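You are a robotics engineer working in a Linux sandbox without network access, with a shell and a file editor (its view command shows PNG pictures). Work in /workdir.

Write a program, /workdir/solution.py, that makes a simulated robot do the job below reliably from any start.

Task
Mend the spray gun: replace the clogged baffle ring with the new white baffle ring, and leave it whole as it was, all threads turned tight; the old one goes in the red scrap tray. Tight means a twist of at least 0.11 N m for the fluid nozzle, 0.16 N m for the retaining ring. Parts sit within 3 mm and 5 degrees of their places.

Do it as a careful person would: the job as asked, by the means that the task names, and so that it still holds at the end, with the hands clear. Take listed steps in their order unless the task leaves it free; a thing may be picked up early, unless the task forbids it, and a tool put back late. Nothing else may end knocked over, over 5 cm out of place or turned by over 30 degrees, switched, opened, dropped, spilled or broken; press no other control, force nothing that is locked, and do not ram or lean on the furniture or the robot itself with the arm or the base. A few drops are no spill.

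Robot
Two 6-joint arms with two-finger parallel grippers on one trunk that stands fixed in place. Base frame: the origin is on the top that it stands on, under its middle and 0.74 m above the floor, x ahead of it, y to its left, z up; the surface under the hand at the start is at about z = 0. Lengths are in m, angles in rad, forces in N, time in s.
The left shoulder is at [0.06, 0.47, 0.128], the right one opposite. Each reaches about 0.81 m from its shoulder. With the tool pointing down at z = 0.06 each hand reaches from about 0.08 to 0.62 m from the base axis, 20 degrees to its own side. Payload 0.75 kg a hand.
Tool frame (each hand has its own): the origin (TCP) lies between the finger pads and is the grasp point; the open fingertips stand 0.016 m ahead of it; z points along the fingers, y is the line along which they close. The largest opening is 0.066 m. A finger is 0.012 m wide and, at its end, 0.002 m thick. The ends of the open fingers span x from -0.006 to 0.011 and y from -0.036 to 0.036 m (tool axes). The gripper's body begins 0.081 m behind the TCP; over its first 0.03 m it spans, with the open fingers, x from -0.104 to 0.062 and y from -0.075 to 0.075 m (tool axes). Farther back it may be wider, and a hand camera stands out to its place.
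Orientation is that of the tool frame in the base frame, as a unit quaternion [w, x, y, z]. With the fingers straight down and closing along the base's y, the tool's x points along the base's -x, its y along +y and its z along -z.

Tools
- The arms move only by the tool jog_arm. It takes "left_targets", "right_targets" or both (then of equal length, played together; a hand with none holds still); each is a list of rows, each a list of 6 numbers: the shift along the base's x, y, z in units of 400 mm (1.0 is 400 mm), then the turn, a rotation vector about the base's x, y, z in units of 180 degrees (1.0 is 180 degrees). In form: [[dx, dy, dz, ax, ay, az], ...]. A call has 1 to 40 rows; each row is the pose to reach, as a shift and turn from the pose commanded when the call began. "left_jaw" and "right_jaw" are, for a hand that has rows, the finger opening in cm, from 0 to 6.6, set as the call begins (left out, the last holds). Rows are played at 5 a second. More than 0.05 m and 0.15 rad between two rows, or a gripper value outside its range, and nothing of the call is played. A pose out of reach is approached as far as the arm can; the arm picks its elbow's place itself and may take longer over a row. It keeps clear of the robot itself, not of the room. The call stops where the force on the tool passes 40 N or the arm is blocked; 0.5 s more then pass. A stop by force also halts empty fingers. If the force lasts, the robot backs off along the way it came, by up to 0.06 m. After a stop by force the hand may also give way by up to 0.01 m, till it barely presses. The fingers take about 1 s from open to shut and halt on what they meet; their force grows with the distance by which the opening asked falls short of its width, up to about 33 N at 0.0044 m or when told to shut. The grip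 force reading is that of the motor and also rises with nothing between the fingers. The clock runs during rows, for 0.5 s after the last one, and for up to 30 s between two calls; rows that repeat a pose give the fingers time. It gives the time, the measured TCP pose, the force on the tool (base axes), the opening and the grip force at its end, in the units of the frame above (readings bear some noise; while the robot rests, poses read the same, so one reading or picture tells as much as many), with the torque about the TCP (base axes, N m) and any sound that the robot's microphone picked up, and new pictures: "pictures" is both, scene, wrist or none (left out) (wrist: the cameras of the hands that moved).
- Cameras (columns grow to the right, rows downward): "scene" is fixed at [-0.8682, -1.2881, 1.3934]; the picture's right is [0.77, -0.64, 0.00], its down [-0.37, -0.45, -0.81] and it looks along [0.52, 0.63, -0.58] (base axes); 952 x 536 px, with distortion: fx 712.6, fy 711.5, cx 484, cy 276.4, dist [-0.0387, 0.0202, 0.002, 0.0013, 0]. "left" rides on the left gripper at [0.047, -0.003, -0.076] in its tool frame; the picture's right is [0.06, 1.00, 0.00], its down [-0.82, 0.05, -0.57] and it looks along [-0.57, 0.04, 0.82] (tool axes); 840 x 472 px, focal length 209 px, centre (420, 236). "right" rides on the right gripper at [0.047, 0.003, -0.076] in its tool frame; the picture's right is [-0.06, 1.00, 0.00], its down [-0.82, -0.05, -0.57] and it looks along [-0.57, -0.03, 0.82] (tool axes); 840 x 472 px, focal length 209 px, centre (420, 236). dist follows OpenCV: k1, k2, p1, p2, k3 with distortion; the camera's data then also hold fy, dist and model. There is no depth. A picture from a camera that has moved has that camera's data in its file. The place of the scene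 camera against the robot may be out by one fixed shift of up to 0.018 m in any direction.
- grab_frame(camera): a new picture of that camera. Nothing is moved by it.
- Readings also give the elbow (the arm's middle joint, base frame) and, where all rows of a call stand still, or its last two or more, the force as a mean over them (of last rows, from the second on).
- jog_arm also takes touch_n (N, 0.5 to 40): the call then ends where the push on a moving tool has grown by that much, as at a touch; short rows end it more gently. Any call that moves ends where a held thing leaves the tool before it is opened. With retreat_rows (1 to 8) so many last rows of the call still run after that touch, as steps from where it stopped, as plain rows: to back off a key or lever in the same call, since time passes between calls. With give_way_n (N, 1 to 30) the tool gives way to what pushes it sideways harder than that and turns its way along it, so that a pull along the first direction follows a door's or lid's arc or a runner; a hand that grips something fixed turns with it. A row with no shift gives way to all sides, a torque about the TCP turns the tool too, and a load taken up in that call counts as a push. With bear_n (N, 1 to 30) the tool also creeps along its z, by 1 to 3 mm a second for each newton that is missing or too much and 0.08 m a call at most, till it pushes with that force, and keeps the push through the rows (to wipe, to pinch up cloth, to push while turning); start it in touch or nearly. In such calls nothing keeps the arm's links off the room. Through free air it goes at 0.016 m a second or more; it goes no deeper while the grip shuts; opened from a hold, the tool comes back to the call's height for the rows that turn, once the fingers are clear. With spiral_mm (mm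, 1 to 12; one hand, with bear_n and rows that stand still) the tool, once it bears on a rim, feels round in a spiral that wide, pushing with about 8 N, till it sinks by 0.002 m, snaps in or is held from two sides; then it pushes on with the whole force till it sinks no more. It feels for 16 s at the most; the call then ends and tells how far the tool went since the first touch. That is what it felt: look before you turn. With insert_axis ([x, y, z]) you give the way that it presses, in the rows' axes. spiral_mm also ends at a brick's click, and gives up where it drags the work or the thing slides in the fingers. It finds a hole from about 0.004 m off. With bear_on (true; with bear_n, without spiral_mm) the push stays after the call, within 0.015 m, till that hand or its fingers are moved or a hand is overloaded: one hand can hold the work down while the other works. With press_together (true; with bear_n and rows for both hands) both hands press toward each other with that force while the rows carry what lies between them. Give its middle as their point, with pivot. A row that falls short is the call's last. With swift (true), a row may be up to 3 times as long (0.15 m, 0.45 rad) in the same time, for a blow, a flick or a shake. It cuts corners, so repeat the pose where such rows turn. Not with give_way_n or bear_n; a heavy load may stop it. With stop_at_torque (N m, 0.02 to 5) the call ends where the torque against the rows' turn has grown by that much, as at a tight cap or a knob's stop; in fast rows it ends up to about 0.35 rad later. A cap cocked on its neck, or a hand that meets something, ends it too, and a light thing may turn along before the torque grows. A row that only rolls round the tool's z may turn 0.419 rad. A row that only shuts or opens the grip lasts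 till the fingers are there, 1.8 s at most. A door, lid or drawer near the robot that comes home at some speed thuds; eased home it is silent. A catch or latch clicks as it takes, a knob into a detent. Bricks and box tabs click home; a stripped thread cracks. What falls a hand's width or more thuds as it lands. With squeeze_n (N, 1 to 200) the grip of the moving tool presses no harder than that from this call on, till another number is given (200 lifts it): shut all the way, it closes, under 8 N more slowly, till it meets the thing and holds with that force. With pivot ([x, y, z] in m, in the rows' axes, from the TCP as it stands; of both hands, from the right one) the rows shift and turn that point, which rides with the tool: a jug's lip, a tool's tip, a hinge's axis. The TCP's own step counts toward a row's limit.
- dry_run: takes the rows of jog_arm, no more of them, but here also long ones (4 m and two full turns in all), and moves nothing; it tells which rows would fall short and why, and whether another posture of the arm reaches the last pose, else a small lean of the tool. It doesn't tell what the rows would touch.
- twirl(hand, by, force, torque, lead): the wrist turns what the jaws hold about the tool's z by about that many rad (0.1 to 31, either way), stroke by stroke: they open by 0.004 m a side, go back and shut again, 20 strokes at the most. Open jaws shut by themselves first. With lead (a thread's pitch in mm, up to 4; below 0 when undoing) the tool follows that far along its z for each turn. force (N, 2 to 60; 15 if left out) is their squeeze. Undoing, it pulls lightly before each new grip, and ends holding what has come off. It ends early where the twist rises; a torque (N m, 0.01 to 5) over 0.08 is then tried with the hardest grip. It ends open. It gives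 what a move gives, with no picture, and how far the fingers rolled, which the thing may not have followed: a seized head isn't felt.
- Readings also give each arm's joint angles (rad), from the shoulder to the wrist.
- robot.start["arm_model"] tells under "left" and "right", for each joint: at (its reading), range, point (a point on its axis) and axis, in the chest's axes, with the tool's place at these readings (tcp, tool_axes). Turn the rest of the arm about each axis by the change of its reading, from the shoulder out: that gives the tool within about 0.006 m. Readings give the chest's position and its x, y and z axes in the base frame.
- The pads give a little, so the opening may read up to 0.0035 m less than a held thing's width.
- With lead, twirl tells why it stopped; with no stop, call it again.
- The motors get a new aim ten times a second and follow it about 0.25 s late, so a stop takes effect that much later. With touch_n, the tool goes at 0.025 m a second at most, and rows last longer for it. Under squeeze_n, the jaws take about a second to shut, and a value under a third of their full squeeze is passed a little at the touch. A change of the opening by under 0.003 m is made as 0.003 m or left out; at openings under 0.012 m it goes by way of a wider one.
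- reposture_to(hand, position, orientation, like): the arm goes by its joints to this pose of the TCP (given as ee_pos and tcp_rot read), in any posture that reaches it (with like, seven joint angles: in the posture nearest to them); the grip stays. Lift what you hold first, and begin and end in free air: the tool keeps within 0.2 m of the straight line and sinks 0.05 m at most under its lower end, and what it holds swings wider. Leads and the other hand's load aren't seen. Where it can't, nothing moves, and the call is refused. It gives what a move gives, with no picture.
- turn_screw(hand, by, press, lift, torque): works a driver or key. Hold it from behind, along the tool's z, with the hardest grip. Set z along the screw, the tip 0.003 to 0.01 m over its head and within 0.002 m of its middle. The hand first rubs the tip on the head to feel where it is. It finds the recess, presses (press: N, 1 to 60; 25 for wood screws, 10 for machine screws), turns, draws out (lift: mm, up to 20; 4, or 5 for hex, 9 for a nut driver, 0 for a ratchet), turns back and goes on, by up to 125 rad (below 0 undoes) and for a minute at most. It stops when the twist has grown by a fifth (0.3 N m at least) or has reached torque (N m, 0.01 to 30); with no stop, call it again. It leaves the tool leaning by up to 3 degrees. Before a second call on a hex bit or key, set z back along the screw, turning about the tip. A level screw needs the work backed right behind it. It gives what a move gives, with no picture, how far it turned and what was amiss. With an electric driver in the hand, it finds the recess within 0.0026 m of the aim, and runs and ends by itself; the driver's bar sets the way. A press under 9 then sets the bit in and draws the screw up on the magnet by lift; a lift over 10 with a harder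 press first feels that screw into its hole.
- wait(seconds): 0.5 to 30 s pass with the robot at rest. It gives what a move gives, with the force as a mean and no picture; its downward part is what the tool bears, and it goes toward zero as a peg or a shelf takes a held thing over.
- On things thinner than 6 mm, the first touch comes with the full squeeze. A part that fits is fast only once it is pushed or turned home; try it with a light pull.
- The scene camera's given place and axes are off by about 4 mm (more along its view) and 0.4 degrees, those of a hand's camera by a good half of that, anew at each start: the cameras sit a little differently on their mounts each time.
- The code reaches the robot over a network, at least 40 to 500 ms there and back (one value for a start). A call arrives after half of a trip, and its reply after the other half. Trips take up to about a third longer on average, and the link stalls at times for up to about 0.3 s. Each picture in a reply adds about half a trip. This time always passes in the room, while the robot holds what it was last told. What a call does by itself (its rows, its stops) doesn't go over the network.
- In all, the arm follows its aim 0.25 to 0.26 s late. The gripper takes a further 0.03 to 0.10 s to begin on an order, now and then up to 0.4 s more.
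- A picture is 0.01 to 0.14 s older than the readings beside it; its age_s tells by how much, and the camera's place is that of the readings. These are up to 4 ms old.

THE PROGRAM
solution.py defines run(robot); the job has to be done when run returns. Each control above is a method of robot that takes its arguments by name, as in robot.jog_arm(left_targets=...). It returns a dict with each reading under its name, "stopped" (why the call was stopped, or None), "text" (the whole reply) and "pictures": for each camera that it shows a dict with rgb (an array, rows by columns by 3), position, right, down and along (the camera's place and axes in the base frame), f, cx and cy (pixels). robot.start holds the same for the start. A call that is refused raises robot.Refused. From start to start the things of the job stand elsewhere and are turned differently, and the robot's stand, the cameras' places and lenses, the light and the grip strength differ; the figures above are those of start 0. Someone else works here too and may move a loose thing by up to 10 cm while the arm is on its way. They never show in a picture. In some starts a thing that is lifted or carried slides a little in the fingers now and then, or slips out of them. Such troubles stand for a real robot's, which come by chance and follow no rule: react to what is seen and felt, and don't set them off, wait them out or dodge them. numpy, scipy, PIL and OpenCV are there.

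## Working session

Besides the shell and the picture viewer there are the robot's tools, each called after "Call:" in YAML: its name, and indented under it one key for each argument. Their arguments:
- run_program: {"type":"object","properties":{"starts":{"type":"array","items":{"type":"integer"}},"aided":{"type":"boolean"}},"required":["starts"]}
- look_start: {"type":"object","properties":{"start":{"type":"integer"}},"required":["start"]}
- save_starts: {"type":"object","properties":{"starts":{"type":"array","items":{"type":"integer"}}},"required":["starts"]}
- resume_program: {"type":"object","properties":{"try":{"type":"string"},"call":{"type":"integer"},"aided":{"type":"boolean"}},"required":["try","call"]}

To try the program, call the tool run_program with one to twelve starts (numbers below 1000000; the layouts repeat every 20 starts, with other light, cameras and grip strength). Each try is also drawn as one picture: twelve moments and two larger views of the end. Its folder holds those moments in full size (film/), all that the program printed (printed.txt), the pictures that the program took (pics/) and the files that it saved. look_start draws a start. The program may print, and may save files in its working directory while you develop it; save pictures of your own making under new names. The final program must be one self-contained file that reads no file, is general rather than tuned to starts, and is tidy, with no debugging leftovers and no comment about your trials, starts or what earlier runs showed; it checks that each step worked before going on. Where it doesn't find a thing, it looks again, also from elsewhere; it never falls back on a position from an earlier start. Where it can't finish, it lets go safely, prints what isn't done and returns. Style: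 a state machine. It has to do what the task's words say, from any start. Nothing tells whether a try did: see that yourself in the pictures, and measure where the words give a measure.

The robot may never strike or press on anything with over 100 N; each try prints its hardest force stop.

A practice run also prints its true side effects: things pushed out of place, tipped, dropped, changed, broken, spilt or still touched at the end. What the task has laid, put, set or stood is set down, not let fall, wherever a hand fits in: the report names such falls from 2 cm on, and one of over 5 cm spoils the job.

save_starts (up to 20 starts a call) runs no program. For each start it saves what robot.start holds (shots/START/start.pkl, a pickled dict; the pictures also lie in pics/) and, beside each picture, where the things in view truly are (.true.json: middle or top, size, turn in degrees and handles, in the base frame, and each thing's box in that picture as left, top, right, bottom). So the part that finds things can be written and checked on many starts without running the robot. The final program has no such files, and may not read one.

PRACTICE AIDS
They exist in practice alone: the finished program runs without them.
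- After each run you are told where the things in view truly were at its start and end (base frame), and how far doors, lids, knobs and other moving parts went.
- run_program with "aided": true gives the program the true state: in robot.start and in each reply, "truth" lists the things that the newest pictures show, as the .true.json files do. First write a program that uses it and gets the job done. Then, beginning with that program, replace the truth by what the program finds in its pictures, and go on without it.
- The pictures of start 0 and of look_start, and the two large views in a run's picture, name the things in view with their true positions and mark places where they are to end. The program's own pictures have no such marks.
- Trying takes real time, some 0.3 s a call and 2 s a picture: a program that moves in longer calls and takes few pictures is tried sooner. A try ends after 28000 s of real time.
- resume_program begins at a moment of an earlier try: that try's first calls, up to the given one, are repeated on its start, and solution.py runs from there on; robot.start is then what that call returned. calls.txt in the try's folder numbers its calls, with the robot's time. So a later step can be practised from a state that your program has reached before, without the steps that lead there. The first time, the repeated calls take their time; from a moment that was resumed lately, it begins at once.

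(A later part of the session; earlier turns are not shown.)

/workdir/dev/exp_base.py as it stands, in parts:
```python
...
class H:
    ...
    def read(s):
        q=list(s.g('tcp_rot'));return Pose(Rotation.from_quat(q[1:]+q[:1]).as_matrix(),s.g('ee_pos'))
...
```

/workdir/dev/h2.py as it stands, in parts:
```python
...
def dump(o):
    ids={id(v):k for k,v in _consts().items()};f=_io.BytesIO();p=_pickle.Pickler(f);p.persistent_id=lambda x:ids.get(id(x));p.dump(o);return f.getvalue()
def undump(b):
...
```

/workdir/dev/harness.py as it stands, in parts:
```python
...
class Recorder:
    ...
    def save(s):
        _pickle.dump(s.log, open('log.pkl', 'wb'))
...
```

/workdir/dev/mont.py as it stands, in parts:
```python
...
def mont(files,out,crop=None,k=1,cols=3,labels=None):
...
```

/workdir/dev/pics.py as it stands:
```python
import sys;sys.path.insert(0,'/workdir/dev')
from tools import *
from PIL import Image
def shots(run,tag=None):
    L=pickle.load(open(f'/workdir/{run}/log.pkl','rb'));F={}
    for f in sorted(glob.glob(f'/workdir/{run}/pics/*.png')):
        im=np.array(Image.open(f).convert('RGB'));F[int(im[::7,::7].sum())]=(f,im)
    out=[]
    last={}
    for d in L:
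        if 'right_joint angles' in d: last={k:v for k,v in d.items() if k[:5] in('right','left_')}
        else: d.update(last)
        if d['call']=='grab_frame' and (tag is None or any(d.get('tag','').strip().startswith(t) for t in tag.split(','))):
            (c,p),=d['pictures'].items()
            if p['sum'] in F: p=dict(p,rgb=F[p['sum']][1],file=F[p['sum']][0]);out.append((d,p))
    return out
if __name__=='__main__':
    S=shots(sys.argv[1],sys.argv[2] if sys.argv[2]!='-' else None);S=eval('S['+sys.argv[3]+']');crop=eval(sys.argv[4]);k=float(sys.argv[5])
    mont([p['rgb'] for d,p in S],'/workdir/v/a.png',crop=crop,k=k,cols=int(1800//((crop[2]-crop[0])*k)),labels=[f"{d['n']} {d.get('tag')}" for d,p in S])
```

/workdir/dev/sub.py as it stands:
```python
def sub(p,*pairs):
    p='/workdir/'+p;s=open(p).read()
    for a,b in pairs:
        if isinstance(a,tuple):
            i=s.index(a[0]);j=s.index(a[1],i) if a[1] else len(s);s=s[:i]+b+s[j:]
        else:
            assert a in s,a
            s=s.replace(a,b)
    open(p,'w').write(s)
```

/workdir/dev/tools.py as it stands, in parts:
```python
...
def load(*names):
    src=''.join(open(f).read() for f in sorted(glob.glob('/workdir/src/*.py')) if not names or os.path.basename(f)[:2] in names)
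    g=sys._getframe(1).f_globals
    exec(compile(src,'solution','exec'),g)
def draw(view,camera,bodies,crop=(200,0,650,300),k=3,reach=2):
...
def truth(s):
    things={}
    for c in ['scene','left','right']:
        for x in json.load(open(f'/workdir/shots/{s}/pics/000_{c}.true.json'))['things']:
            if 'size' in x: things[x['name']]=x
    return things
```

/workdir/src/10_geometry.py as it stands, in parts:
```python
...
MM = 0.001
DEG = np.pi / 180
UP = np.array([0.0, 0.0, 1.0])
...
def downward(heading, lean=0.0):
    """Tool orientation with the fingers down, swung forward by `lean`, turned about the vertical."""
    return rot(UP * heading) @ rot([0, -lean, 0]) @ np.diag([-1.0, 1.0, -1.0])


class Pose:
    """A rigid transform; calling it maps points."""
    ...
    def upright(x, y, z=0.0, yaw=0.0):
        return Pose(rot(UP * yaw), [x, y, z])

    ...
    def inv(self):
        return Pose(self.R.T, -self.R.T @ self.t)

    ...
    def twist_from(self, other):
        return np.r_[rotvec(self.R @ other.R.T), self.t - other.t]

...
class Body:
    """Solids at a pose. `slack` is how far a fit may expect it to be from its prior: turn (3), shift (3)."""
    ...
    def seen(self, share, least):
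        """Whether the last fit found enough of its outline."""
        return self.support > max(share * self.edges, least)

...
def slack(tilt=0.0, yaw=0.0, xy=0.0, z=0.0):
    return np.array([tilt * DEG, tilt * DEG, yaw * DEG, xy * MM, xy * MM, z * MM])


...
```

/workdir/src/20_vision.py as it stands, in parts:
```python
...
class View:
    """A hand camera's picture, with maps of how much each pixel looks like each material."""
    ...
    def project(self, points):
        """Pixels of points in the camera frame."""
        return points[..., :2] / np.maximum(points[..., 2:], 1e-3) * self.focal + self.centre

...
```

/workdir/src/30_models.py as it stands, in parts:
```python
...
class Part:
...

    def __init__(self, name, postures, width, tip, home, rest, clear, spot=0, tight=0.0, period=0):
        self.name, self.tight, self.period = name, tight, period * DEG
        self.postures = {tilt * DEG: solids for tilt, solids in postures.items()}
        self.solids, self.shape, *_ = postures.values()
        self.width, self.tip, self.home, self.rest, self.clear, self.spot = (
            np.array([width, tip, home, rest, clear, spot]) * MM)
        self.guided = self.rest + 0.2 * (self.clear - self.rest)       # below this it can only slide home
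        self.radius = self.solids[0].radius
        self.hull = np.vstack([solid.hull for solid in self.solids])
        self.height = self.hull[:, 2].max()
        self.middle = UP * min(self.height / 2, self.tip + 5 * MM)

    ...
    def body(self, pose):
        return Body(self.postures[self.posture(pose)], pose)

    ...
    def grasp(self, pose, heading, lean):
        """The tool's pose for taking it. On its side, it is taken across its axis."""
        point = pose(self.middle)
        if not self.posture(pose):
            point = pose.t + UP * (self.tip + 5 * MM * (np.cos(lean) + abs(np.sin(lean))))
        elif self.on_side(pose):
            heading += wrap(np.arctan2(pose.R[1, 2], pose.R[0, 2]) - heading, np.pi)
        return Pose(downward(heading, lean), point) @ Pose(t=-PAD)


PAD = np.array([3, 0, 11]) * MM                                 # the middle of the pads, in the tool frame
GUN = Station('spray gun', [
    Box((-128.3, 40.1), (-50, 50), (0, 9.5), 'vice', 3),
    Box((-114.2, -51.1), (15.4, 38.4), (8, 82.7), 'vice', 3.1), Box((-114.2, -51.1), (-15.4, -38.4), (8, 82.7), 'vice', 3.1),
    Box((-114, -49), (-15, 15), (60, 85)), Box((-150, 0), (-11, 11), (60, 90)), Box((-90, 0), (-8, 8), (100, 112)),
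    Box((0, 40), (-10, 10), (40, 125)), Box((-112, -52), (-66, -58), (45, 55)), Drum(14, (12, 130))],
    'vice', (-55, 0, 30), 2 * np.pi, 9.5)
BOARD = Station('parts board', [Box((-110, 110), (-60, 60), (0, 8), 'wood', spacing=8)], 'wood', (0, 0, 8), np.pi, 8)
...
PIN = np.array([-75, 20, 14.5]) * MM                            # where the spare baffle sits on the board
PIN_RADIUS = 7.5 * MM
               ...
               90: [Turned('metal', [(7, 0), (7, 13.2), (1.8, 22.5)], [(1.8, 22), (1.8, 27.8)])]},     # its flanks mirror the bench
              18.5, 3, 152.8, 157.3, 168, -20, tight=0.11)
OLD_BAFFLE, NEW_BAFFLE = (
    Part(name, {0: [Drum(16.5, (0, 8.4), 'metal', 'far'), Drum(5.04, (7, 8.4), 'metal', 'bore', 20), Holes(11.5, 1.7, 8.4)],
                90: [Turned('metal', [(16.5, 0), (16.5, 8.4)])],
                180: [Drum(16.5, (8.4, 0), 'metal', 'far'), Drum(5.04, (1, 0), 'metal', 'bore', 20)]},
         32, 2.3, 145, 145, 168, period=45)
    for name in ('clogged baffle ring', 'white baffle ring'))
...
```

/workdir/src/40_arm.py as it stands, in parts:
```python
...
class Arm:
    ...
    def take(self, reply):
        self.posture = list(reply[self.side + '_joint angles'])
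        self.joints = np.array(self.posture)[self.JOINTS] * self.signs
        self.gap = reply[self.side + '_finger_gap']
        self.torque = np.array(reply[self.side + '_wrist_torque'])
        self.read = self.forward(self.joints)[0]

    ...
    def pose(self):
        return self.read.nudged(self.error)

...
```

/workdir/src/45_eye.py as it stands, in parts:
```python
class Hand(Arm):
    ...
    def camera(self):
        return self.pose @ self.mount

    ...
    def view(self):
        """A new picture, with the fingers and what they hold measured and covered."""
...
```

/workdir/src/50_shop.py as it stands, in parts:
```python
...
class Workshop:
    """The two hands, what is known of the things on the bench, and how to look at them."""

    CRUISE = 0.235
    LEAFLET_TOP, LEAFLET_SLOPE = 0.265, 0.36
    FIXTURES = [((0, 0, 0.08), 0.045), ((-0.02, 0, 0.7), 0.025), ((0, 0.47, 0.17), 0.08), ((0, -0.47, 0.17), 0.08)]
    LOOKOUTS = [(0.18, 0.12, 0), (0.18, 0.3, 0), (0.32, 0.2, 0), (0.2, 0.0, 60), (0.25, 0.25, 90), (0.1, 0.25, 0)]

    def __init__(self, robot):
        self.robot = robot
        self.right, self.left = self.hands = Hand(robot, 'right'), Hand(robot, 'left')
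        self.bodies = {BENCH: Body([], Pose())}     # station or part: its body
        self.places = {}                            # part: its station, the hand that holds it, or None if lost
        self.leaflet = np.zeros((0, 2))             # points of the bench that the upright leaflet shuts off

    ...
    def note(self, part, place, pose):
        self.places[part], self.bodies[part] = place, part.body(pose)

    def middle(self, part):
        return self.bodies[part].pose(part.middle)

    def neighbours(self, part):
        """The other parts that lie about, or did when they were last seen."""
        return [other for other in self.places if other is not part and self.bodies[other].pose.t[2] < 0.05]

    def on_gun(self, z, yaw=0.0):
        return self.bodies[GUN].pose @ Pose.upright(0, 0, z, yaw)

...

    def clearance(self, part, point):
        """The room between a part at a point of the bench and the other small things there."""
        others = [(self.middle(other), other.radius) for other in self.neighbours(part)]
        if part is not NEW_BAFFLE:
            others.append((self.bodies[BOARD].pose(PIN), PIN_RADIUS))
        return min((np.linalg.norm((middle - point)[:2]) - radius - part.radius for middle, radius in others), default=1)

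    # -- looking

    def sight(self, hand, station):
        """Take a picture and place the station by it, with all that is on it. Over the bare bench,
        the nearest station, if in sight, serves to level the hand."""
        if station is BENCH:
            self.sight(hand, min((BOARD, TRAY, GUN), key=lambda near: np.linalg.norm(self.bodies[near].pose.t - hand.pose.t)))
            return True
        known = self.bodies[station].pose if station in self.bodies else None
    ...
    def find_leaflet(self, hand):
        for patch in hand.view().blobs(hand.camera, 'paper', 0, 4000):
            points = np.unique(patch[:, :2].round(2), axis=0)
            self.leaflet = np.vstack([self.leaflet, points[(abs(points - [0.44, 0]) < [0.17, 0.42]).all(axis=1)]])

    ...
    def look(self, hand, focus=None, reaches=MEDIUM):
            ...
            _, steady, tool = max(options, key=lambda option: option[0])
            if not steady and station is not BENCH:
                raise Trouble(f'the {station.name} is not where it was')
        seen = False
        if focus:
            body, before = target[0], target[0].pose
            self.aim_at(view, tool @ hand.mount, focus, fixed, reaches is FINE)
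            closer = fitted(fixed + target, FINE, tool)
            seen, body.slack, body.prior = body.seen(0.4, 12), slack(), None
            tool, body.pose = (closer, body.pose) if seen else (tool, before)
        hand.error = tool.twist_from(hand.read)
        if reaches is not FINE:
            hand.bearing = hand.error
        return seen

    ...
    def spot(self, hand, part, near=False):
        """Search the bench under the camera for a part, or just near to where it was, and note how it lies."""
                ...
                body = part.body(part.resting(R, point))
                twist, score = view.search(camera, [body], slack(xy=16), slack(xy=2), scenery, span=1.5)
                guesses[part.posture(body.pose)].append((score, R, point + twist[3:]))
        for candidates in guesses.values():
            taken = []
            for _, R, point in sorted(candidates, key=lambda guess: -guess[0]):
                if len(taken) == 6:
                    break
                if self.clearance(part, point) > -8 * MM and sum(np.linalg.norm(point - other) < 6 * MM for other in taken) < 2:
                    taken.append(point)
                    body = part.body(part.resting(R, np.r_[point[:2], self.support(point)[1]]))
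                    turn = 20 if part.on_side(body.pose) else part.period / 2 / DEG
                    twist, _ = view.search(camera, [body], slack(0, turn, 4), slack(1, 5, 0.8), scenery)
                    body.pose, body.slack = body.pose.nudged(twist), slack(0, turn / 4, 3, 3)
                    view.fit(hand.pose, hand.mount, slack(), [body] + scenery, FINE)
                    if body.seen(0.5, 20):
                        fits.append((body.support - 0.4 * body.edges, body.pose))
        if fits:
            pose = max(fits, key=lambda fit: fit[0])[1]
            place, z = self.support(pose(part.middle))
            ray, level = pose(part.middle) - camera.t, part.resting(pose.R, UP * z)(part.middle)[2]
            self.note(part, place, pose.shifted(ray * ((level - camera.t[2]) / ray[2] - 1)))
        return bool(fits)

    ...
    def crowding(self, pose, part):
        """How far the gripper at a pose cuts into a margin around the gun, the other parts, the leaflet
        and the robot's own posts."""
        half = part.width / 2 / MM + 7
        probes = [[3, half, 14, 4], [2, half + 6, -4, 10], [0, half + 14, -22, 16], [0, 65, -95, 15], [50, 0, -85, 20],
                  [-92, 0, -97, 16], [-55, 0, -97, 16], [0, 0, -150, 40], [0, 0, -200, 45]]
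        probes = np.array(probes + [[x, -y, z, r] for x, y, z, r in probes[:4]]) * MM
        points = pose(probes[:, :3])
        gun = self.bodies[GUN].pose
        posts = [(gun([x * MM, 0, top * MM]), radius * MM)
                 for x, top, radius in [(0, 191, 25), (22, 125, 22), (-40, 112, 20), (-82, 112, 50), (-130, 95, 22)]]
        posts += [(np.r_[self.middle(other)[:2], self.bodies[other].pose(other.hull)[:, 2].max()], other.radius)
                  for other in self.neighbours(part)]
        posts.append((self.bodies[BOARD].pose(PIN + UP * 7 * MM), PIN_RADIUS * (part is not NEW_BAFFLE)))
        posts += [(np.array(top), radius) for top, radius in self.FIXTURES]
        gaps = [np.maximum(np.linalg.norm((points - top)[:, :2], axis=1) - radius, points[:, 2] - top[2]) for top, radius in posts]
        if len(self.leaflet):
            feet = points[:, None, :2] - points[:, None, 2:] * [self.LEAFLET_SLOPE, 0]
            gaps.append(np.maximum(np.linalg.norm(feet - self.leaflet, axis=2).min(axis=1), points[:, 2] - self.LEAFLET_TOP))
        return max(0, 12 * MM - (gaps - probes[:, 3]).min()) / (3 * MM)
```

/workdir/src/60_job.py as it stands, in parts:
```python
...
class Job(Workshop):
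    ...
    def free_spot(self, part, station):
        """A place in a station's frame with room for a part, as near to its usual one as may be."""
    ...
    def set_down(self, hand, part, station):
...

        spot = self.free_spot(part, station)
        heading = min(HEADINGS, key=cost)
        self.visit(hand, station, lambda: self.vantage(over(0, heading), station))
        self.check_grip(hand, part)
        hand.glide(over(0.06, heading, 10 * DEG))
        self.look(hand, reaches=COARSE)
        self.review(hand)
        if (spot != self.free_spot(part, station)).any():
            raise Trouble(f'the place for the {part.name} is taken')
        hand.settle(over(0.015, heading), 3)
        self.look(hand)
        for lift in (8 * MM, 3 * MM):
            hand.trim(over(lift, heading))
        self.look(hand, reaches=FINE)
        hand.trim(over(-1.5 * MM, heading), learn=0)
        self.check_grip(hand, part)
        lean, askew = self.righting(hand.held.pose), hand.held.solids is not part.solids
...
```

View /workdir/v/a.png

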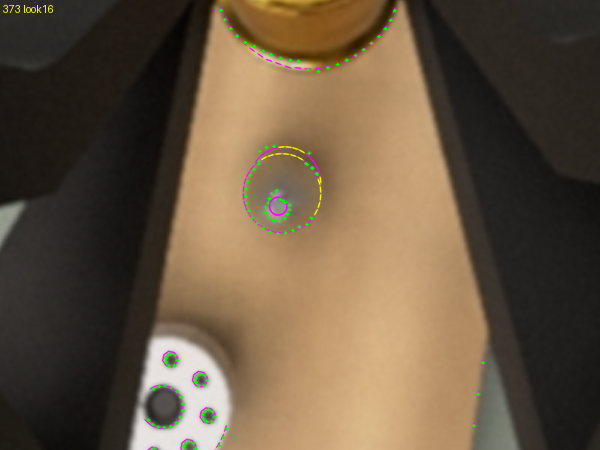

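```bash
cd /workdir; cat runs/036_start5/trace.txt | cut -c1-215 | awk 'NR>5' | head -60; for r in runs/03[01]*; do echo $r $(grep "BOA.*NOZ" $r/trace.txt | grep -v held | sed -E 's/.*rel\[[^]]* ([0-9.]+) *\].*NOZ([0-9]+\/[0-9]+).*/\1:\2/' | tr '\n' ' '); done
```

```text
 273 r sight parts board True [ 302.  -243.2] -87 err[-0.7  0.8 -0.   0.   0.   0.5] rel[ 88.1   3.9 199.3] h-45 
 276 r look16 True rel[87.6  5.5 88.1] h-45 BOA71/72 RIN96/96 | ring[81.9  0.2  7.3] true [ 306. -326.] z8 y-170 t0
 279 r look8 True rel[88.5  6.3 46.7] h-45 BOA52/54 RIN96/96 | ring[82.1  0.4  7.3] true [ 306. -326.] z8 y-170 t0
 281 r look8 True rel[89.   6.2 35.5] h-44 BOA44/50 RIN95/96 | ring[82.   0.4  7.5] true [ 306. -326.] z8 y-170 t0
 283 r look8 True rel[88.7  7.  27.4] h-44 BOA42/48 RIN92/96 | ring[82.1  0.4  7.6] true [ 306. -326.] z8 y-170 t0
 286 grip retaining ring 45.5
 297 r sight parts board True [ 300.1 -240.8] -87 err[-0.4  0.3 -0.   0.   0.   1.1] rel[-71.8  30.  196.3] h-0 
 300 r look16 True rel[-75.5  30.5  91. ] h0 BOA57/59 NEW124/124 | ring[-74.6  19.8  14.4] y-0.1 true [ 316. -168.] z14 y-87 t0
 302 r look8 True rel[-74.7  28.5  49. ] h0 BOA50/53 NEW129/129 | ring[-74.8  19.9  14.4] y-0.0 true [ 316. -168.] z14 y-87 t0
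 305 r look8 True rel[-75.   28.2  40.7] h0 BOA49/52 NEW129/129 | ring[-74.7  19.8  14.3] y-0.1 true [ 316. -168.] z14 y-87 t0
 312 r look8 True rel[-74.7  28.5  29.5] h1 BOA49/53 NEW127/127 | ring[-74.7  19.6  14.3] y-0.1 true [ 316. -168.] z14 y-87 t0
 314 grip white baffle ring 32.0
 321 == laid white baffle ring [ 125.8 -230.8   50. ]
 325 r sight parts board True [ 300.7 -243.7] -87 err[-0.7  0.4 -0.   0.   0.   2. ] rel[ 186.2 -229.6   98.2] h-0 
 326 r spot white baffle ring True [ 137.6 -232.6   16.5] t90 a176 true [ 139. -236.] z-3 y-94 t90 rel[ 186.2 -229.6   98.2] h-0 NEW13/26
 330 r sight parts board True [ 299.7 -243.7] -87 err[-0.2  0.4  0.   0.   0.   2.1] rel[ 137.1 -233.6   99. ] h90 
 331 r spot white baffle ring True [ 136.9 -232.    16.5] t90 a175 true [ 139. -236.] z-3 y-94 t90 rel[ 137.1 -233.6   99. ] h90 NEW0/38
 333 r sight parts board True [ 299.4 -242.4] -86 err[-1.3 -0.7 -0.   0.   0.   0.2] rel[ 130.7 -230.5  231. ] h-5 
 336 r sight parts board True [ 298.2 -243.8] -86 err[-1.  -0.7 -0.   0.   0.   1.1] rel[ 130.2 -232.5   85. ] h-5 
 337 r spot white baffle ring True [ 135.1 -234.5   16.5] t90 a-4 true [ 139. -236.] z-3 y-94 t90 rel[ 130.2 -232.5   85. ] h-5 NEW2/46
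 338 r look16 True rel[ 130.6 -232.8   85.2] h-5 NEW47/57 | ring[ 130.9 -233.6   16.5] y-4.9 true [ 139. -236.] z-3 y-94 t90
 340 r look8 True rel[ 128.1 -234.1   48.2] h-5 NEW45/59 | ring[ 131.7 -233.9   16.5] y-3.8 true [ 139. -236.] z-3 y-94 t90
 342 r look8 True rel[ 130.7 -234.5   37.2] h-4 NEW50/60 | ring[ 131.4 -234.9   16.5] y-5.0 true [ 139. -236.] z-3 y-94 t90
 348 r look8 True rel[ 130.6 -234.9   26.3] h-5 NEW51/60 | ring[ 131.3 -234.7   16.5] y-2.9 true [ 139. -236.] z-3 y-94 t90
 350 grip white baffle ring 31.2
 355 r sight parts board True [ 299.9 -240.9] -87 err[ 0.   0.7 -0.   0.   0.   0.7] rel[  6.2 -36.5 196.8] h-0  | held[  5.8 -44.3 186.7] tl[ 2.5 39.8] in[ 7.7  0.1 10.2] 38/43 true [ 260. -251.] z165 y-79 t43
 357 r look16  rel[ -0.9 -29.3  95.7] h-1 BOA46/53 | held[ -1.1 -34.9  84.3] tl[ 3.2 47.1] in[ 7.6  0.  10.2] 38/43 true [ 271. -246.] z62 y-81 t54
 358 r look16 True rel[ -0.3 -29.   95.8] h-1 BOA45/53 CAP21/28 | held[ -0.6 -34.6  84.3] tl[ 3.1 47. ] in[ 7.6  0.  10.2] 38/43 true [ 271. -246.] z62 y-81 t54 | cap[35.5 -0.6  7.8] y75.0 true [ 303. -279.] z8 y169
 358 TROUBLE the place for the white baffle ring is taken
 367 r sight parts board True [ 298.9 -245.5] -87 err[-1.   1.   0.   0.   0.   0.1] rel[ -3.   36.5 198.3] h-180  | held[ -2.7  44.  185.2] tl[ -1.6 -41.1] in[ 7.7 -0.1 13. ] 39/45 true [ 340. -242.] z164 y102 t45
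 369 r look16  rel[ 2.4 30.3 98.7] h-180 BOA49/55 | held[ 2.4 35.2 81.5] tl[ -2.3 -46.9] in[ 8.  -0.2 15.9] 43/45 true [ 330. -247.] z58 y100 t54
 370 r look16 True rel[ 1.8 30.1 98.7] h-180 BOA48/54 CAP46/58 | held[ 2.  35.1 81.6] tl[ -2.1 -46.8] in[ 8.  -0.2 15.9] 44/45 true [ 330. -247.] z58 y100 t54 | cap[33.6  0.7  7.8] y74.7 true [ 303. -279.] z8 y169 t
 370 TROUBLE the place for the white baffle ring is taken
 379 r sight parts board True [ 300.2 -240.3] -87 err[-0.   0.5  0.   0.   0.   0.1] rel[  5.1 -39.4 201.5] h-0  | held[  4.2 -47.3 185.5] tl[ 1.4 41. ] in[ 8.2  0.1 15.9] 43/45 true [ 257. -249.] z163 y-79 t46
 381 r look16  rel[ -1.9 -29.2 101.2] h-1 BOA46/54 | held[ -2.1 -34.5  84.6] tl[ 3.5 47.1] in[ 8.3  0.1 15.3] 44/45 true [ 272. -245.] z61 y-80 t54
 382 r look16 True rel[ -0.6 -28.8 101.3] h-1 BOA46/54 CAP30/39 | held[ -1.  -34.3  84.9] tl[ 3.2 47. ] in[ 8.3  0.1 15.2] 44/45 true [ 272. -245.] z61 y-80 t54 | cap[35.3 -0.6  7.7] y75.8 true [ 303. -279.] z8 y169
 382 TROUBLE the place for the white baffle ring is taken
 386 TROUBLE scrap the old baffle : the right arm was stopped: stopped in row 5 (right hand): the held thing left the tool; the commanded pose is now the measured one
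runs/030_start0
runs/030_start1 68.1:47/62
runs/030_start15
runs/030_start2 73.4:48/62 87.1:49/62 48.5:45/60 39.8:40/59 28.1:39/58
runs/030_start3 69.5:33/62
runs/030_start4 70.8:36/62 85.9:43/61 48.9:34/59 37.6:33/59 27.4:34/58
runs/030_start6
runs/030_start7 71.4:41/61
runs/031_start1 67.7:48/62 87.:48/62 47.2:42/60 36.9:36/59 25.9:33/58
runs/031_start10 69.:44/61
runs/031_start11 70.2:43/61 86.3:45/62 48.3:40/60 36.7:37/59 28.8:37/58
runs/031_start15
runs/031_start3 70.9:39/60 86.2:31/60 48.1:31/61 38.1:30/61 28.8:35/60
runs/031_start5 70.:44/62 87.3:43/62 49.6:35/60 37.1:35/58 27.5:34/58
runs/031_start6
runs/031_start8 68.5:31/61 86.:36/62 49.9:31/58 36.7:24/58 27.1:28/58
```

```bash
cd /workdir; cat > dev/nz.py <<'EOF'
import sys;sys.path.insert(0,'/workdir/dev')
from pics import *
load('10','20','30')
out=[]
for run in sorted(glob.glob('/workdir/runs/03[01256]*')+glob.glob('/workdir/runs/028*')):
  for d,p in shots(run[9:]):
    if 'fit' in d and any(n=='BOARD' for n,_,_ in d['bodies']) and d.get('focus')=='NOZZLE' and any(n=='NOZZLE' for n,_,_ in d['bodies']):
        out.append((run[14:],{k:v for k,v in d.items() if k!='truth'},p))
pickle.dump(out,open('/workdir/dev/nz.pkl','wb'));print(len(out))
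ims=[];lab=[]
for run,d,p in out[::2]:
    v=View(p);C=Pose(*d['fit'][:2])@Pose(*d['fit'][2:]);t=next(t for n,R,t in d['bodies'] if n=='NOZZLE');u=v.project(C.inv()(t+UP*.012)).astype(int)
    ims.append(cv2.resize(v.rgb[u[1]-30:u[1]+30,u[0]-30:u[0]+30],None,fx=3,fy=3,interpolation=cv2.INTER_CUBIC));lab.append(f"{run[:3]}s{run[9:]} {d['n']}")
mont(ims,'/workdir/v/a.png',cols=9,labels=lab)
EOF
python3 dev/nz.py
```

```text
46
```

View /workdir/v/a.png

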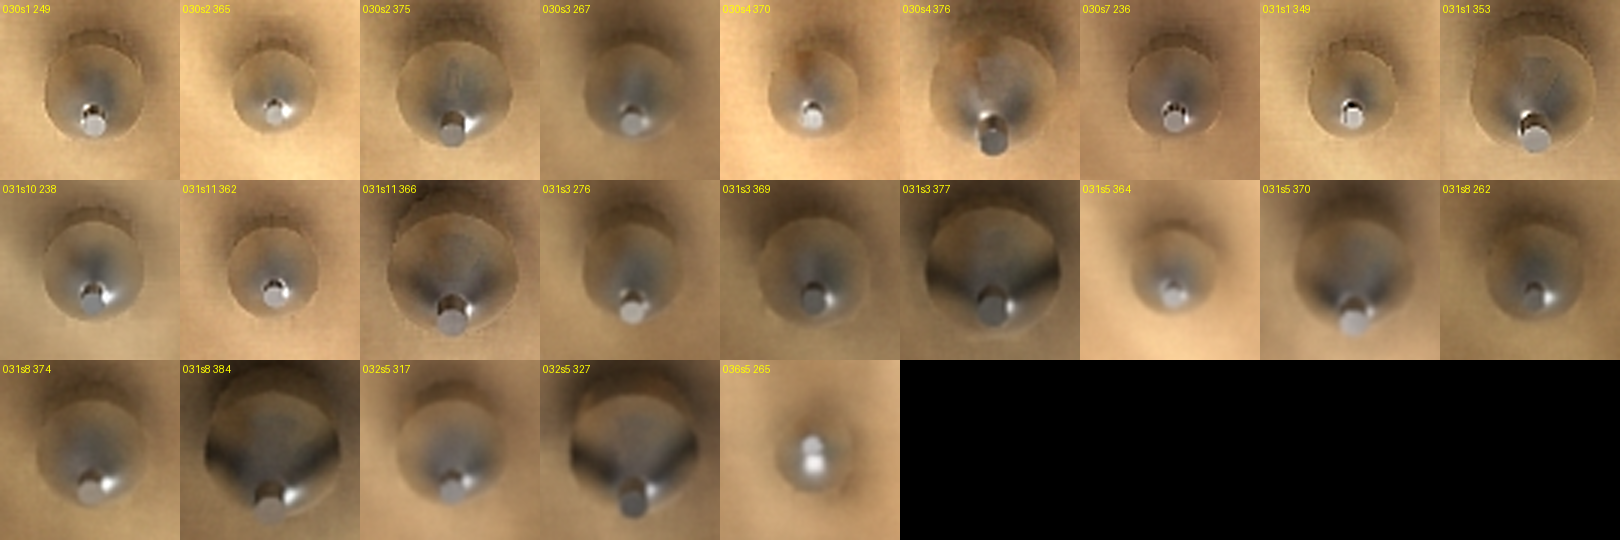

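```bash
cd /workdir; cat > /tmp/e6.py <<'EOF'
import sys;sys.path.insert(0,'/workdir/dev')
from sub import sub
sub('src/30_models.py',("tight=0.0, period=0):\n        self.name, self.tight, self.period = name, tight, period * DEG","tight=0.0, period=0, contrast=1.0):\n        self.name, self.tight, self.period, self.contrast = name, tight, period * DEG, contrast"),
("-20, tight=0.11)","-20, tight=0.11, contrast=0.62)"),
("""    all; and its place along the board.\"\"\"""","""    all; and its place along the board. `contrast` is how well it stands out on the bench.\"\"\""""),
("""        point = pose(self.middle)
        if not""","""        point, deeper = pose(self.middle), 0.0
        if not"""),
("""heading, np.pi)
        return Pose(downward(heading, lean), point) @ Pose(t=-PAD)""","""heading, np.pi)
            deeper = np.clip(self.radius - 10 * MM, 0, 6 * MM)
        return Pose(downward(heading, lean), point) @ Pose(t=UP * deeper - PAD)"""))
sub('src/50_shop.py',("seen, body.slack, body.prior = body.seen(0.4, 12), slack(), None","seen = body.seen(0.4 if station is GUN else 0.4 * focus.contrast, 12)\n            body.slack, body.prior = slack(), None"),
("if body.seen(0.5, 20):\n                        fits.append((body.support - 0.4 * body.edges, body.pose))","if body.seen(0.5 * part.contrast, 20 * part.contrast):\n                        fits.append((body.support - 0.4 * part.contrast * body.edges, body.pose))"))
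sub('src/60_job.py',("        if (spot != self.free_spot(part, station)).any():\n","        if self.clearance(part, self.bodies[station].pose(spot)) < 3 * MM:\n"))
EOF
python3 /tmp/e6.py; cat > dev/t10.py <<'EOF'
# offline: spot PART in board pictures, present or absent
import sys;sys.path.insert(0,'/workdir/dev')
from pics import *
G=globals()
for f in sorted(glob.glob('/workdir/src/[1-6]*'))+['/workdir/dev/h2.py']: exec(open(f).read(),G)
class Fake:
    n=0;truth={};pic={}
    def grab_frame(s,camera): return {'pictures':{camera:s.p}}
REC=Fake();part=eval(sys.argv[1]);ims=[];lab=[]
_f=View.fit;FITS=[]
def f2(self,*x,**k):
    r=_f(self,*x,**k);FITS.append(x[3][0]);return r
View.fit=f2
for run in sys.argv[3:]:
  run_=glob.glob(f'/workdir/runs/{run}*')[0][9:];marks=pickle.load(open(f'/workdir/{run_}/marks.pkl','rb'));job,_=undump(marks[sorted(marks)[1]]);job.dev_state=''
  S=[(d,p) for d,p in shots(run_) if 'fit' in d and any(n=='BOARD' for n,_,_ in d['bodies']) and not d['held'] and .06<d['fit'][1][2]<.13]
  for d,p in S[::int(sys.argv[2])]:
    REC.n=d['n'];REC.p=p;REC.pic={};h=job.right;h.robot=REC;h.take(d);h.error=h.bearing=Pose(*d['fit'][:2]).twist_from(h.read);h.mount=Pose(*d['fit'][2:]);h.held=None;h.station=BOARD
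    for q in list(job.places): job.note(q,GUN,job.on_gun(.15))
    for n,R,t in d['bodies']:
        o=eval(n)
        if o is BOARD: job.bodies[o]=Body(o.solids,Pose(R,t))
        else: job.note(o,BOARD,Pose(R,t))
    c=job.middle(part) if job.places[part] is BOARD else None
    FITS.clear();ok=job.spot(h,part);e=c is not None and np.linalg.norm(job.middle(part)-c)/MM
    F=sorted(FITS,key=lambda b:.4*part.contrast*b.edges-b.support);near=[b for b in F if c is not None and np.linalg.norm(b.pose(part.middle)-c)<.012];far=[b for b in F if b not in near]
    show=lambda b:f't{b.pose.tilt/DEG:.0f} {b.support:.0f}/{b.edges:.0f}'
    bad=ok and (c is None or e>5 or job.bodies[part].pose.tilt>.1)
    print(run,d['n'],'there' if c is not None else 'absent',ok,'BAD' if bad else '','near',[show(b) for b in near[:1]],'far',[show(b) for b in far[:1]])
    if bad:
        v=h.view();u=v.project(h.camera.inv()(job.middle(part))).astype(int);u=np.clip(u,50,[790,422]);ims.append(draw(v,h.camera,[job.bodies[part]],crop=(u[0]-50,u[1]-50,u[0]+50,u[1]+50),k=3));lab.append(f"{run} {d['n']}")
if ims: mont(ims,'/workdir/v/a.png',cols=6,labels=lab)
EOF
python3 dev/t10.py NOZZLE 2 031_start3 031_start8 031_start5 031_start11 031_start1
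```

```text
031_start3 14 absent True BAD near [] far ['t0 32/61']
031_start3 128 absent True BAD near [] far ['t90 17/40']
031_start3 276 there True  near ['t0 40/59'] far ['t90 6/17']
031_start3 366 there True  near ['t0 31/60'] far ['t90 14/23']
031_start3 695 absent True BAD near [] far ['t90 19/36']
031_start8 14 absent True BAD near [] far ['t0 34/60']
031_start8 118 absent True BAD near [] far ['t90 22/37']
031_start8 262 there True  near ['t0 31/61'] far ['t90 15/17']
031_start8 371 there True  near ['t0 36/62'] far ['t90 16/26']
031_start8 694 absent True BAD near [] far ['t90 22/40']
031_start5 14 absent True BAD near [] far ['t0 32/60']
031_start5 127 absent False  near [] far ['t0 0/0']
031_start5 257 there True  near ['t0 43/61'] far ['t90 10/15']
031_start5 364 there True  near ['t0 42/61'] far ['t90 5/21']
031_start5 645 absent False  near [] far ['t0 0/0']
031_start11 14 absent True BAD near [] far ['t0 25/42']
031_start11 113 absent True BAD near [] far ['t90 20/39']
031_start11 246 there True  near ['t0 43/62'] far ['t90 22/38']
031_start11 362 there True  near ['t0 45/61'] far ['t90 20/26']
031_start11 670 absent True BAD near [] far ['t90 21/41']
031_start1 14 absent True BAD near [] far ['t0 34/60']
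031_start1 121 absent True BAD near [] far ['t90 22/38']
031_start1 238 there True  near ['t0 44/62'] far ['t90 18/30']
```

View /workdir/v/a.png

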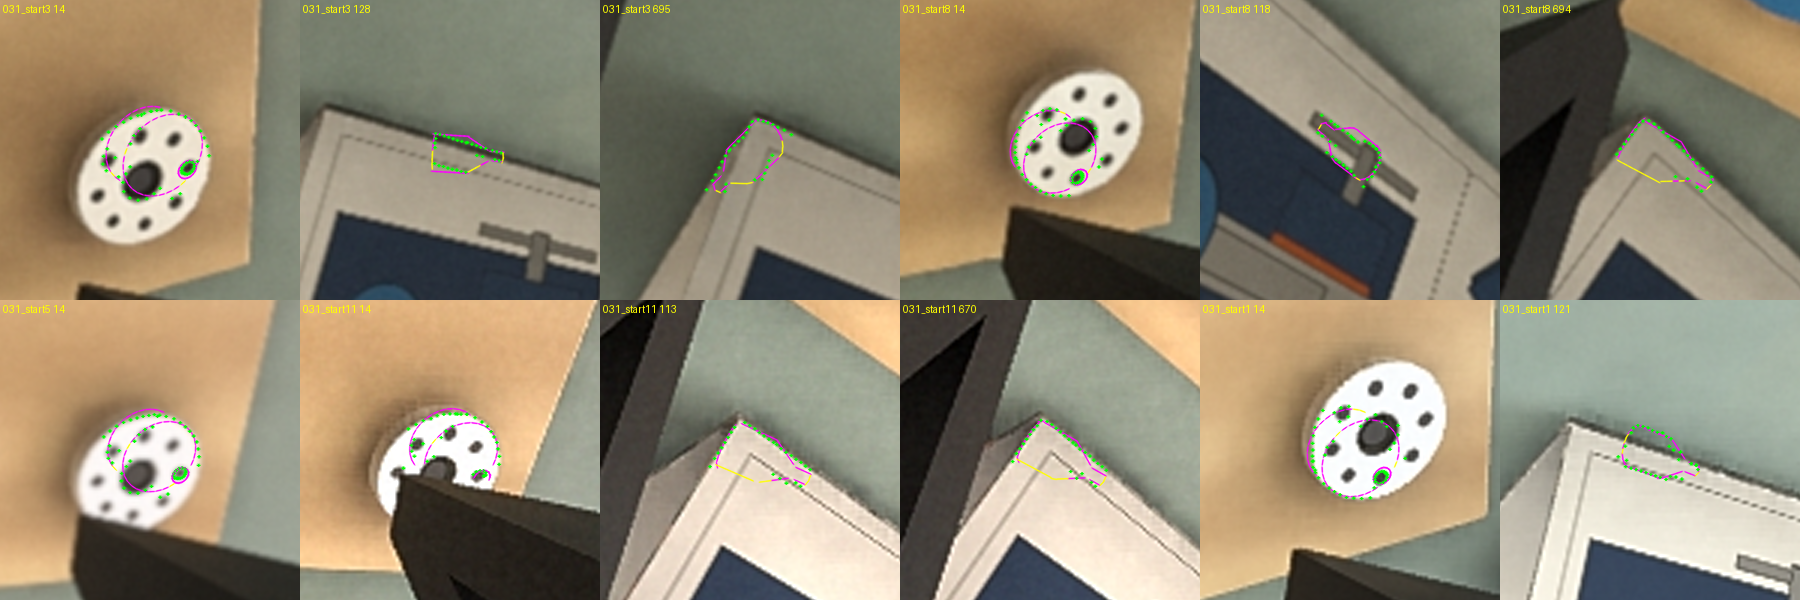

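```bash
cd /workdir; cat > /tmp/e7.py <<'EOF'
import sys;sys.path.insert(0,'/workdir/dev')
from sub import sub
sub('src/50_shop.py',(("    def clearance(","    # -- looking"),'''    def clearance(self, part, point):
        """The room between a part at a point of the bench and the other things there."""
        others = [(self.middle(other), other.radius) for other in self.neighbours(part)] + self.FIXTURES
        if part is not NEW_BAFFLE:
            others.append((self.bodies[BOARD].pose(PIN), PIN_RADIUS))
        gaps = [np.linalg.norm(middle[:2] - point[:2]) - radius for middle, radius in others]
        return np.r_[gaps, np.linalg.norm(self.leaflet - point[:2], axis=1) - 20 * MM].min() - part.radius

'''),
("    FIXTURES = [((0, 0, 0.08), 0.045), ((-0.02, 0, 0.7), 0.025), ((0, 0.47, 0.17), 0.08), ((0, -0.47, 0.17), 0.08)]\n",
"""    FIXTURES = [(np.array(top), radius) for *top, radius in           # the robot's mast and the feet of its arms
                [(0, 0, 0.08, 0.05), (-0.02, 0, 0.7, 0.025), (0, 0.47, 0.17, 0.09), (0, -0.47, 0.17, 0.09)]]
"""),
("        posts += [(np.array(top), radius) for top, radius in self.FIXTURES]\n","        posts += self.FIXTURES\n"),
("                if self.clearance(part, point) > -8 * MM and sum(np.linalg.norm(point - other) < 6 * MM for other in taken) < 2:\n",
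"""                if (point[0] < 0.5 and self.clearance(part, point) > -8 * MM
                        and sum(np.linalg.norm(point - other) < 6 * MM for other in taken) < 2):
"""))
sub('dev/t10.py',("  for d,p in S[::","""  st=pickle.load(open(f'/workdir/shots/{run.split("start")[1]}/start.pkl','rb'))
  for h in job.hands:
    REC.p=st['pictures'][h.side];h.robot=REC;h.take(st);h.error=np.zeros(6);h.held=None;job.find_leaflet(h)
  S=S[1:]
  for d,p in S[::"""))
EOF
python3 /tmp/e7.py; python3 dev/t10.py NOZZLE 2 031_start3 031_start8 031_start5 031_start11 031_start1 031_start10
```

```text
031_start3 16 absent False  near [] far ['t90 4/26']
031_start3 164 absent True BAD near [] far ['t90 15/22']
031_start3 321 there True  near ['t0 31/61'] far ['t90 13/22']
031_start3 620 absent False  near [] far ['t90 4/14']
031_start8 16 absent True BAD near [] far ['t90 17/26']
031_start8 158 absent True BAD near [] far ['t0 14/28']
031_start8 311 there True  near ['t0 31/62'] far ['t90 12/27']
031_start8 627 absent False  near [] far ['t90 5/13']
031_start5 16 absent False  near [] far ['t0 0/0']
031_start5 169 absent True BAD near [] far ['t90 14/22']
031_start5 307 there True  near ['t0 37/62'] far ['t90 11/41']
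031_start5 589 absent False  near [] far ['t0 0/0']
031_start11 16 absent True BAD near [] far ['t90 23/41']
031_start11 152 absent True BAD near [] far ['t90 20/40']
031_start11 293 there True  near ['t0 31/62'] far ['t90 22/40']
031_start11 619 absent True BAD near [] far ['t90 18/36']
031_start1 16 absent True BAD near [] far ['t90 16/27']
031_start1 159 absent True BAD near [] far ['t90 16/21']
031_start10 16 absent True BAD near [] far ['t90 16/27']
031_start10 159 absent True BAD near [] far ['t90 16/21']
```

View /workdir/v/a.png

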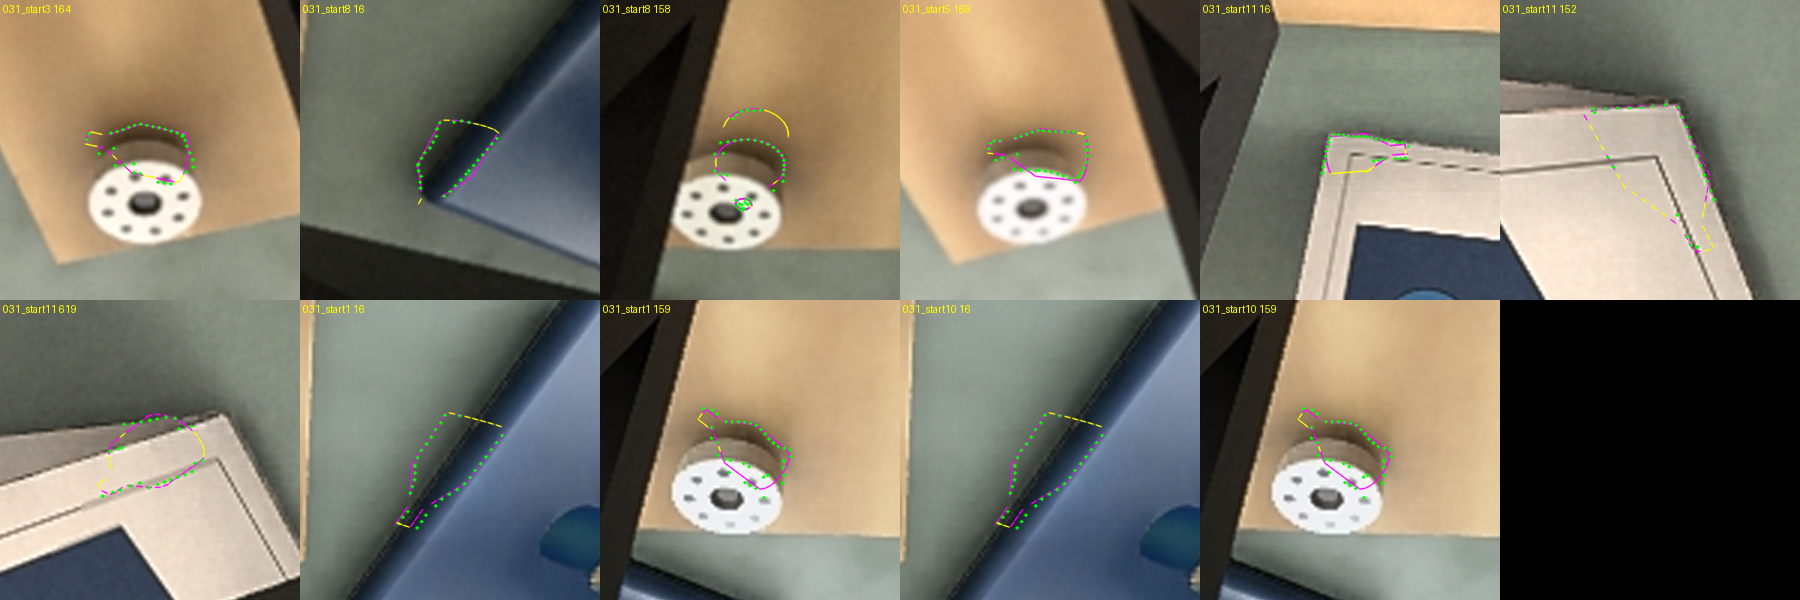

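```bash
cd /workdir; sed -i 's/body.seen(0.5 \* part.contrast, 20 \* part.contrast)/body.seen(0.5 * part.contrast, 24)/' src/50_shop.py; cat > dev/lf2.py <<'EOF'
import sys;sys.path.insert(0,'/workdir/dev')
from pics import *
load('10','20','30','40','45','50')
from PIL import ImageDraw
class R:
    def grab_frame(s,camera): return {'pictures':{camera:s.start['pictures'][camera]}}
W=Image.new('RGB',(10*180,2*420),'white');D=ImageDraw.Draw(W)
for s in range(20):
    r=R();r.start=pickle.load(open(f'shots/{s}/start.pkl','rb'));T=truth(s);L=T['spray gun leaflet'];w=Workshop(r)
    for h in w.hands: w.find_leaflet(h)
    P=Pose.upright(*L['centre'][:2],0,L['yaw']*DEG);sx,sy,_=L['size'];c=P([[a*sx/2,b*sy/2,0] for a,b in[(-1,-1),(1,-1),(1,1),(-1,1),(-1,-1)]])
    f=lambda p:(s%10*180+(p[0]-.22)*420,s//10*420+210-p[1]*420)
    for p in w.leaflet: D.point(f(p),'red');D.ellipse([f(p)[0]-1,f(p)[1]-1,f(p)[0]+1,f(p)[1]+1],'red')
    D.line([f(p) for p in c],'blue');D.text(f((.22,.48)),str(s),'black')
    for n,col in (('gun parts board','brown'),('red scrap tray','green'),('spray gun vice','black')):
        L=T[n];P=Pose.upright(*L['centre'][:2],0,L['yaw']*DEG);sx,sy,_=L['size'];D.line([f(p) for p in P([[a*sx/2,b*sy/2,0] for a,b in[(-1,-1),(1,-1),(1,1),(-1,1),(-1,-1)]])],col)
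W.save('v/a.png')
EOF
python3 dev/lf2.py
```

```text
(no output)
```

View /workdir/v/a.png

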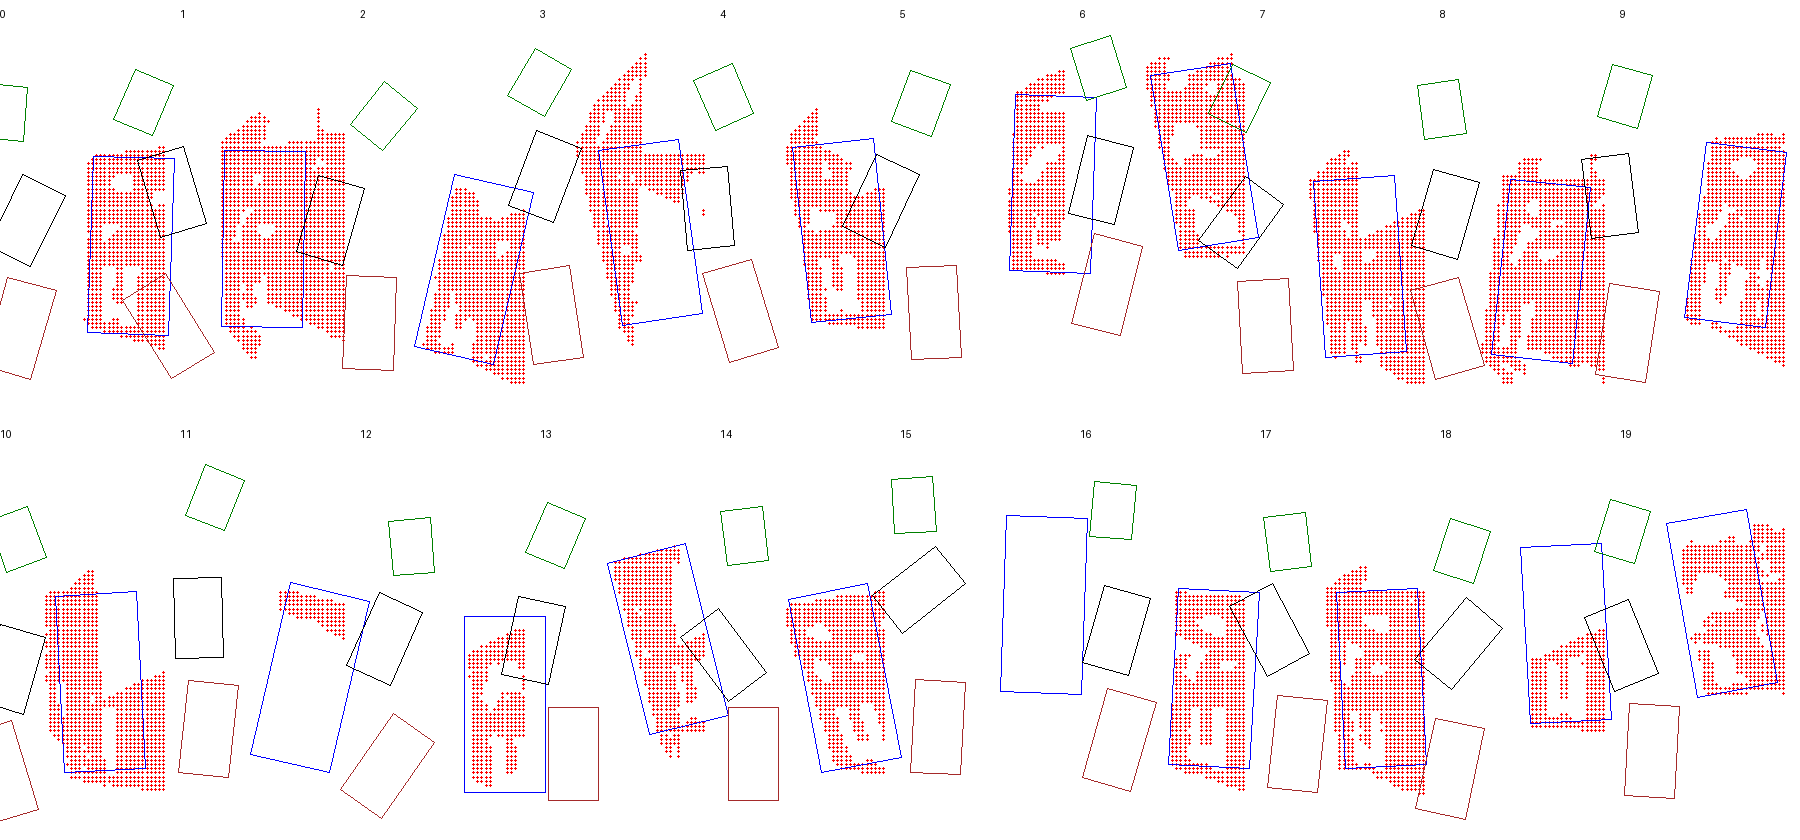

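```bash
cd /workdir; cat > /tmp/l3.py <<'EOF'
import sys;sys.path.insert(0,'/workdir/dev')
from pics import *
load('10','20','30')
ims=[];lab=[]
for s in (11,15,18,3):
    st=pickle.load(open(f'shots/{s}/start.pkl','rb'))
    for side in ('right','left'):
        v=View(st['pictures'][side]);im=np.clip(v.image,0,255).astype(np.uint8);ims.append(im);lab.append(f'{s} {side}')
        m=(v.image.max(axis=2)>110)&(v.red>-.03)&(v.red<.16)&(v.blue>-.2);m[:230]=0
        print(s,side,m.sum(),np.percentile(v.red[m],[10,50,90])*100,np.percentile(v.blue[m],[10,50,90])*100,np.percentile(v.image.max(axis=2)[m],[10,50,90]))
mont(ims,'/workdir/v/a.png',cols=4,k=.5,crop=(0,0,840,472),labels=lab)
EOF
python3 /tmp/l3.py
```

```text
11 right 45895 [-1.5 -1.  11.1] [-14.4  -5.7  -2.6] [140.5 251.5 254.8]
11 left 30335 [ 1.3  4.3 10.8] [-14.3  -8.9  -3.9] [135.1 222.6 258.2]
15 right 34867 [-0.7  4.6 14.5] [-17.9 -13.7  -2.2] [141.2 242.7 254.7]
15 left 41954 [-1.9  0.6 11.8] [-16.6  -5.6  -3.1] [138.1 233.6 254.9]
18 right 34423 [ 1.   5.6 14.1] [-16.  -11.   -3.3] [127.7 196.3 205.6]
18 left 38756 [ 0.9  6.7 15. ] [-16.2  -9.7  -2. ] [132.4 202.6 235.6]
3 right 25483 [ 0.9  7.5 14.9] [-16.4 -11.2  -1.3] [139.2 193.9 236.9]
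3 left 34530 [ 0.8  5.  13. ] [-15.4 -10.2  -2.1] [138.5 211.6 256.7]
```

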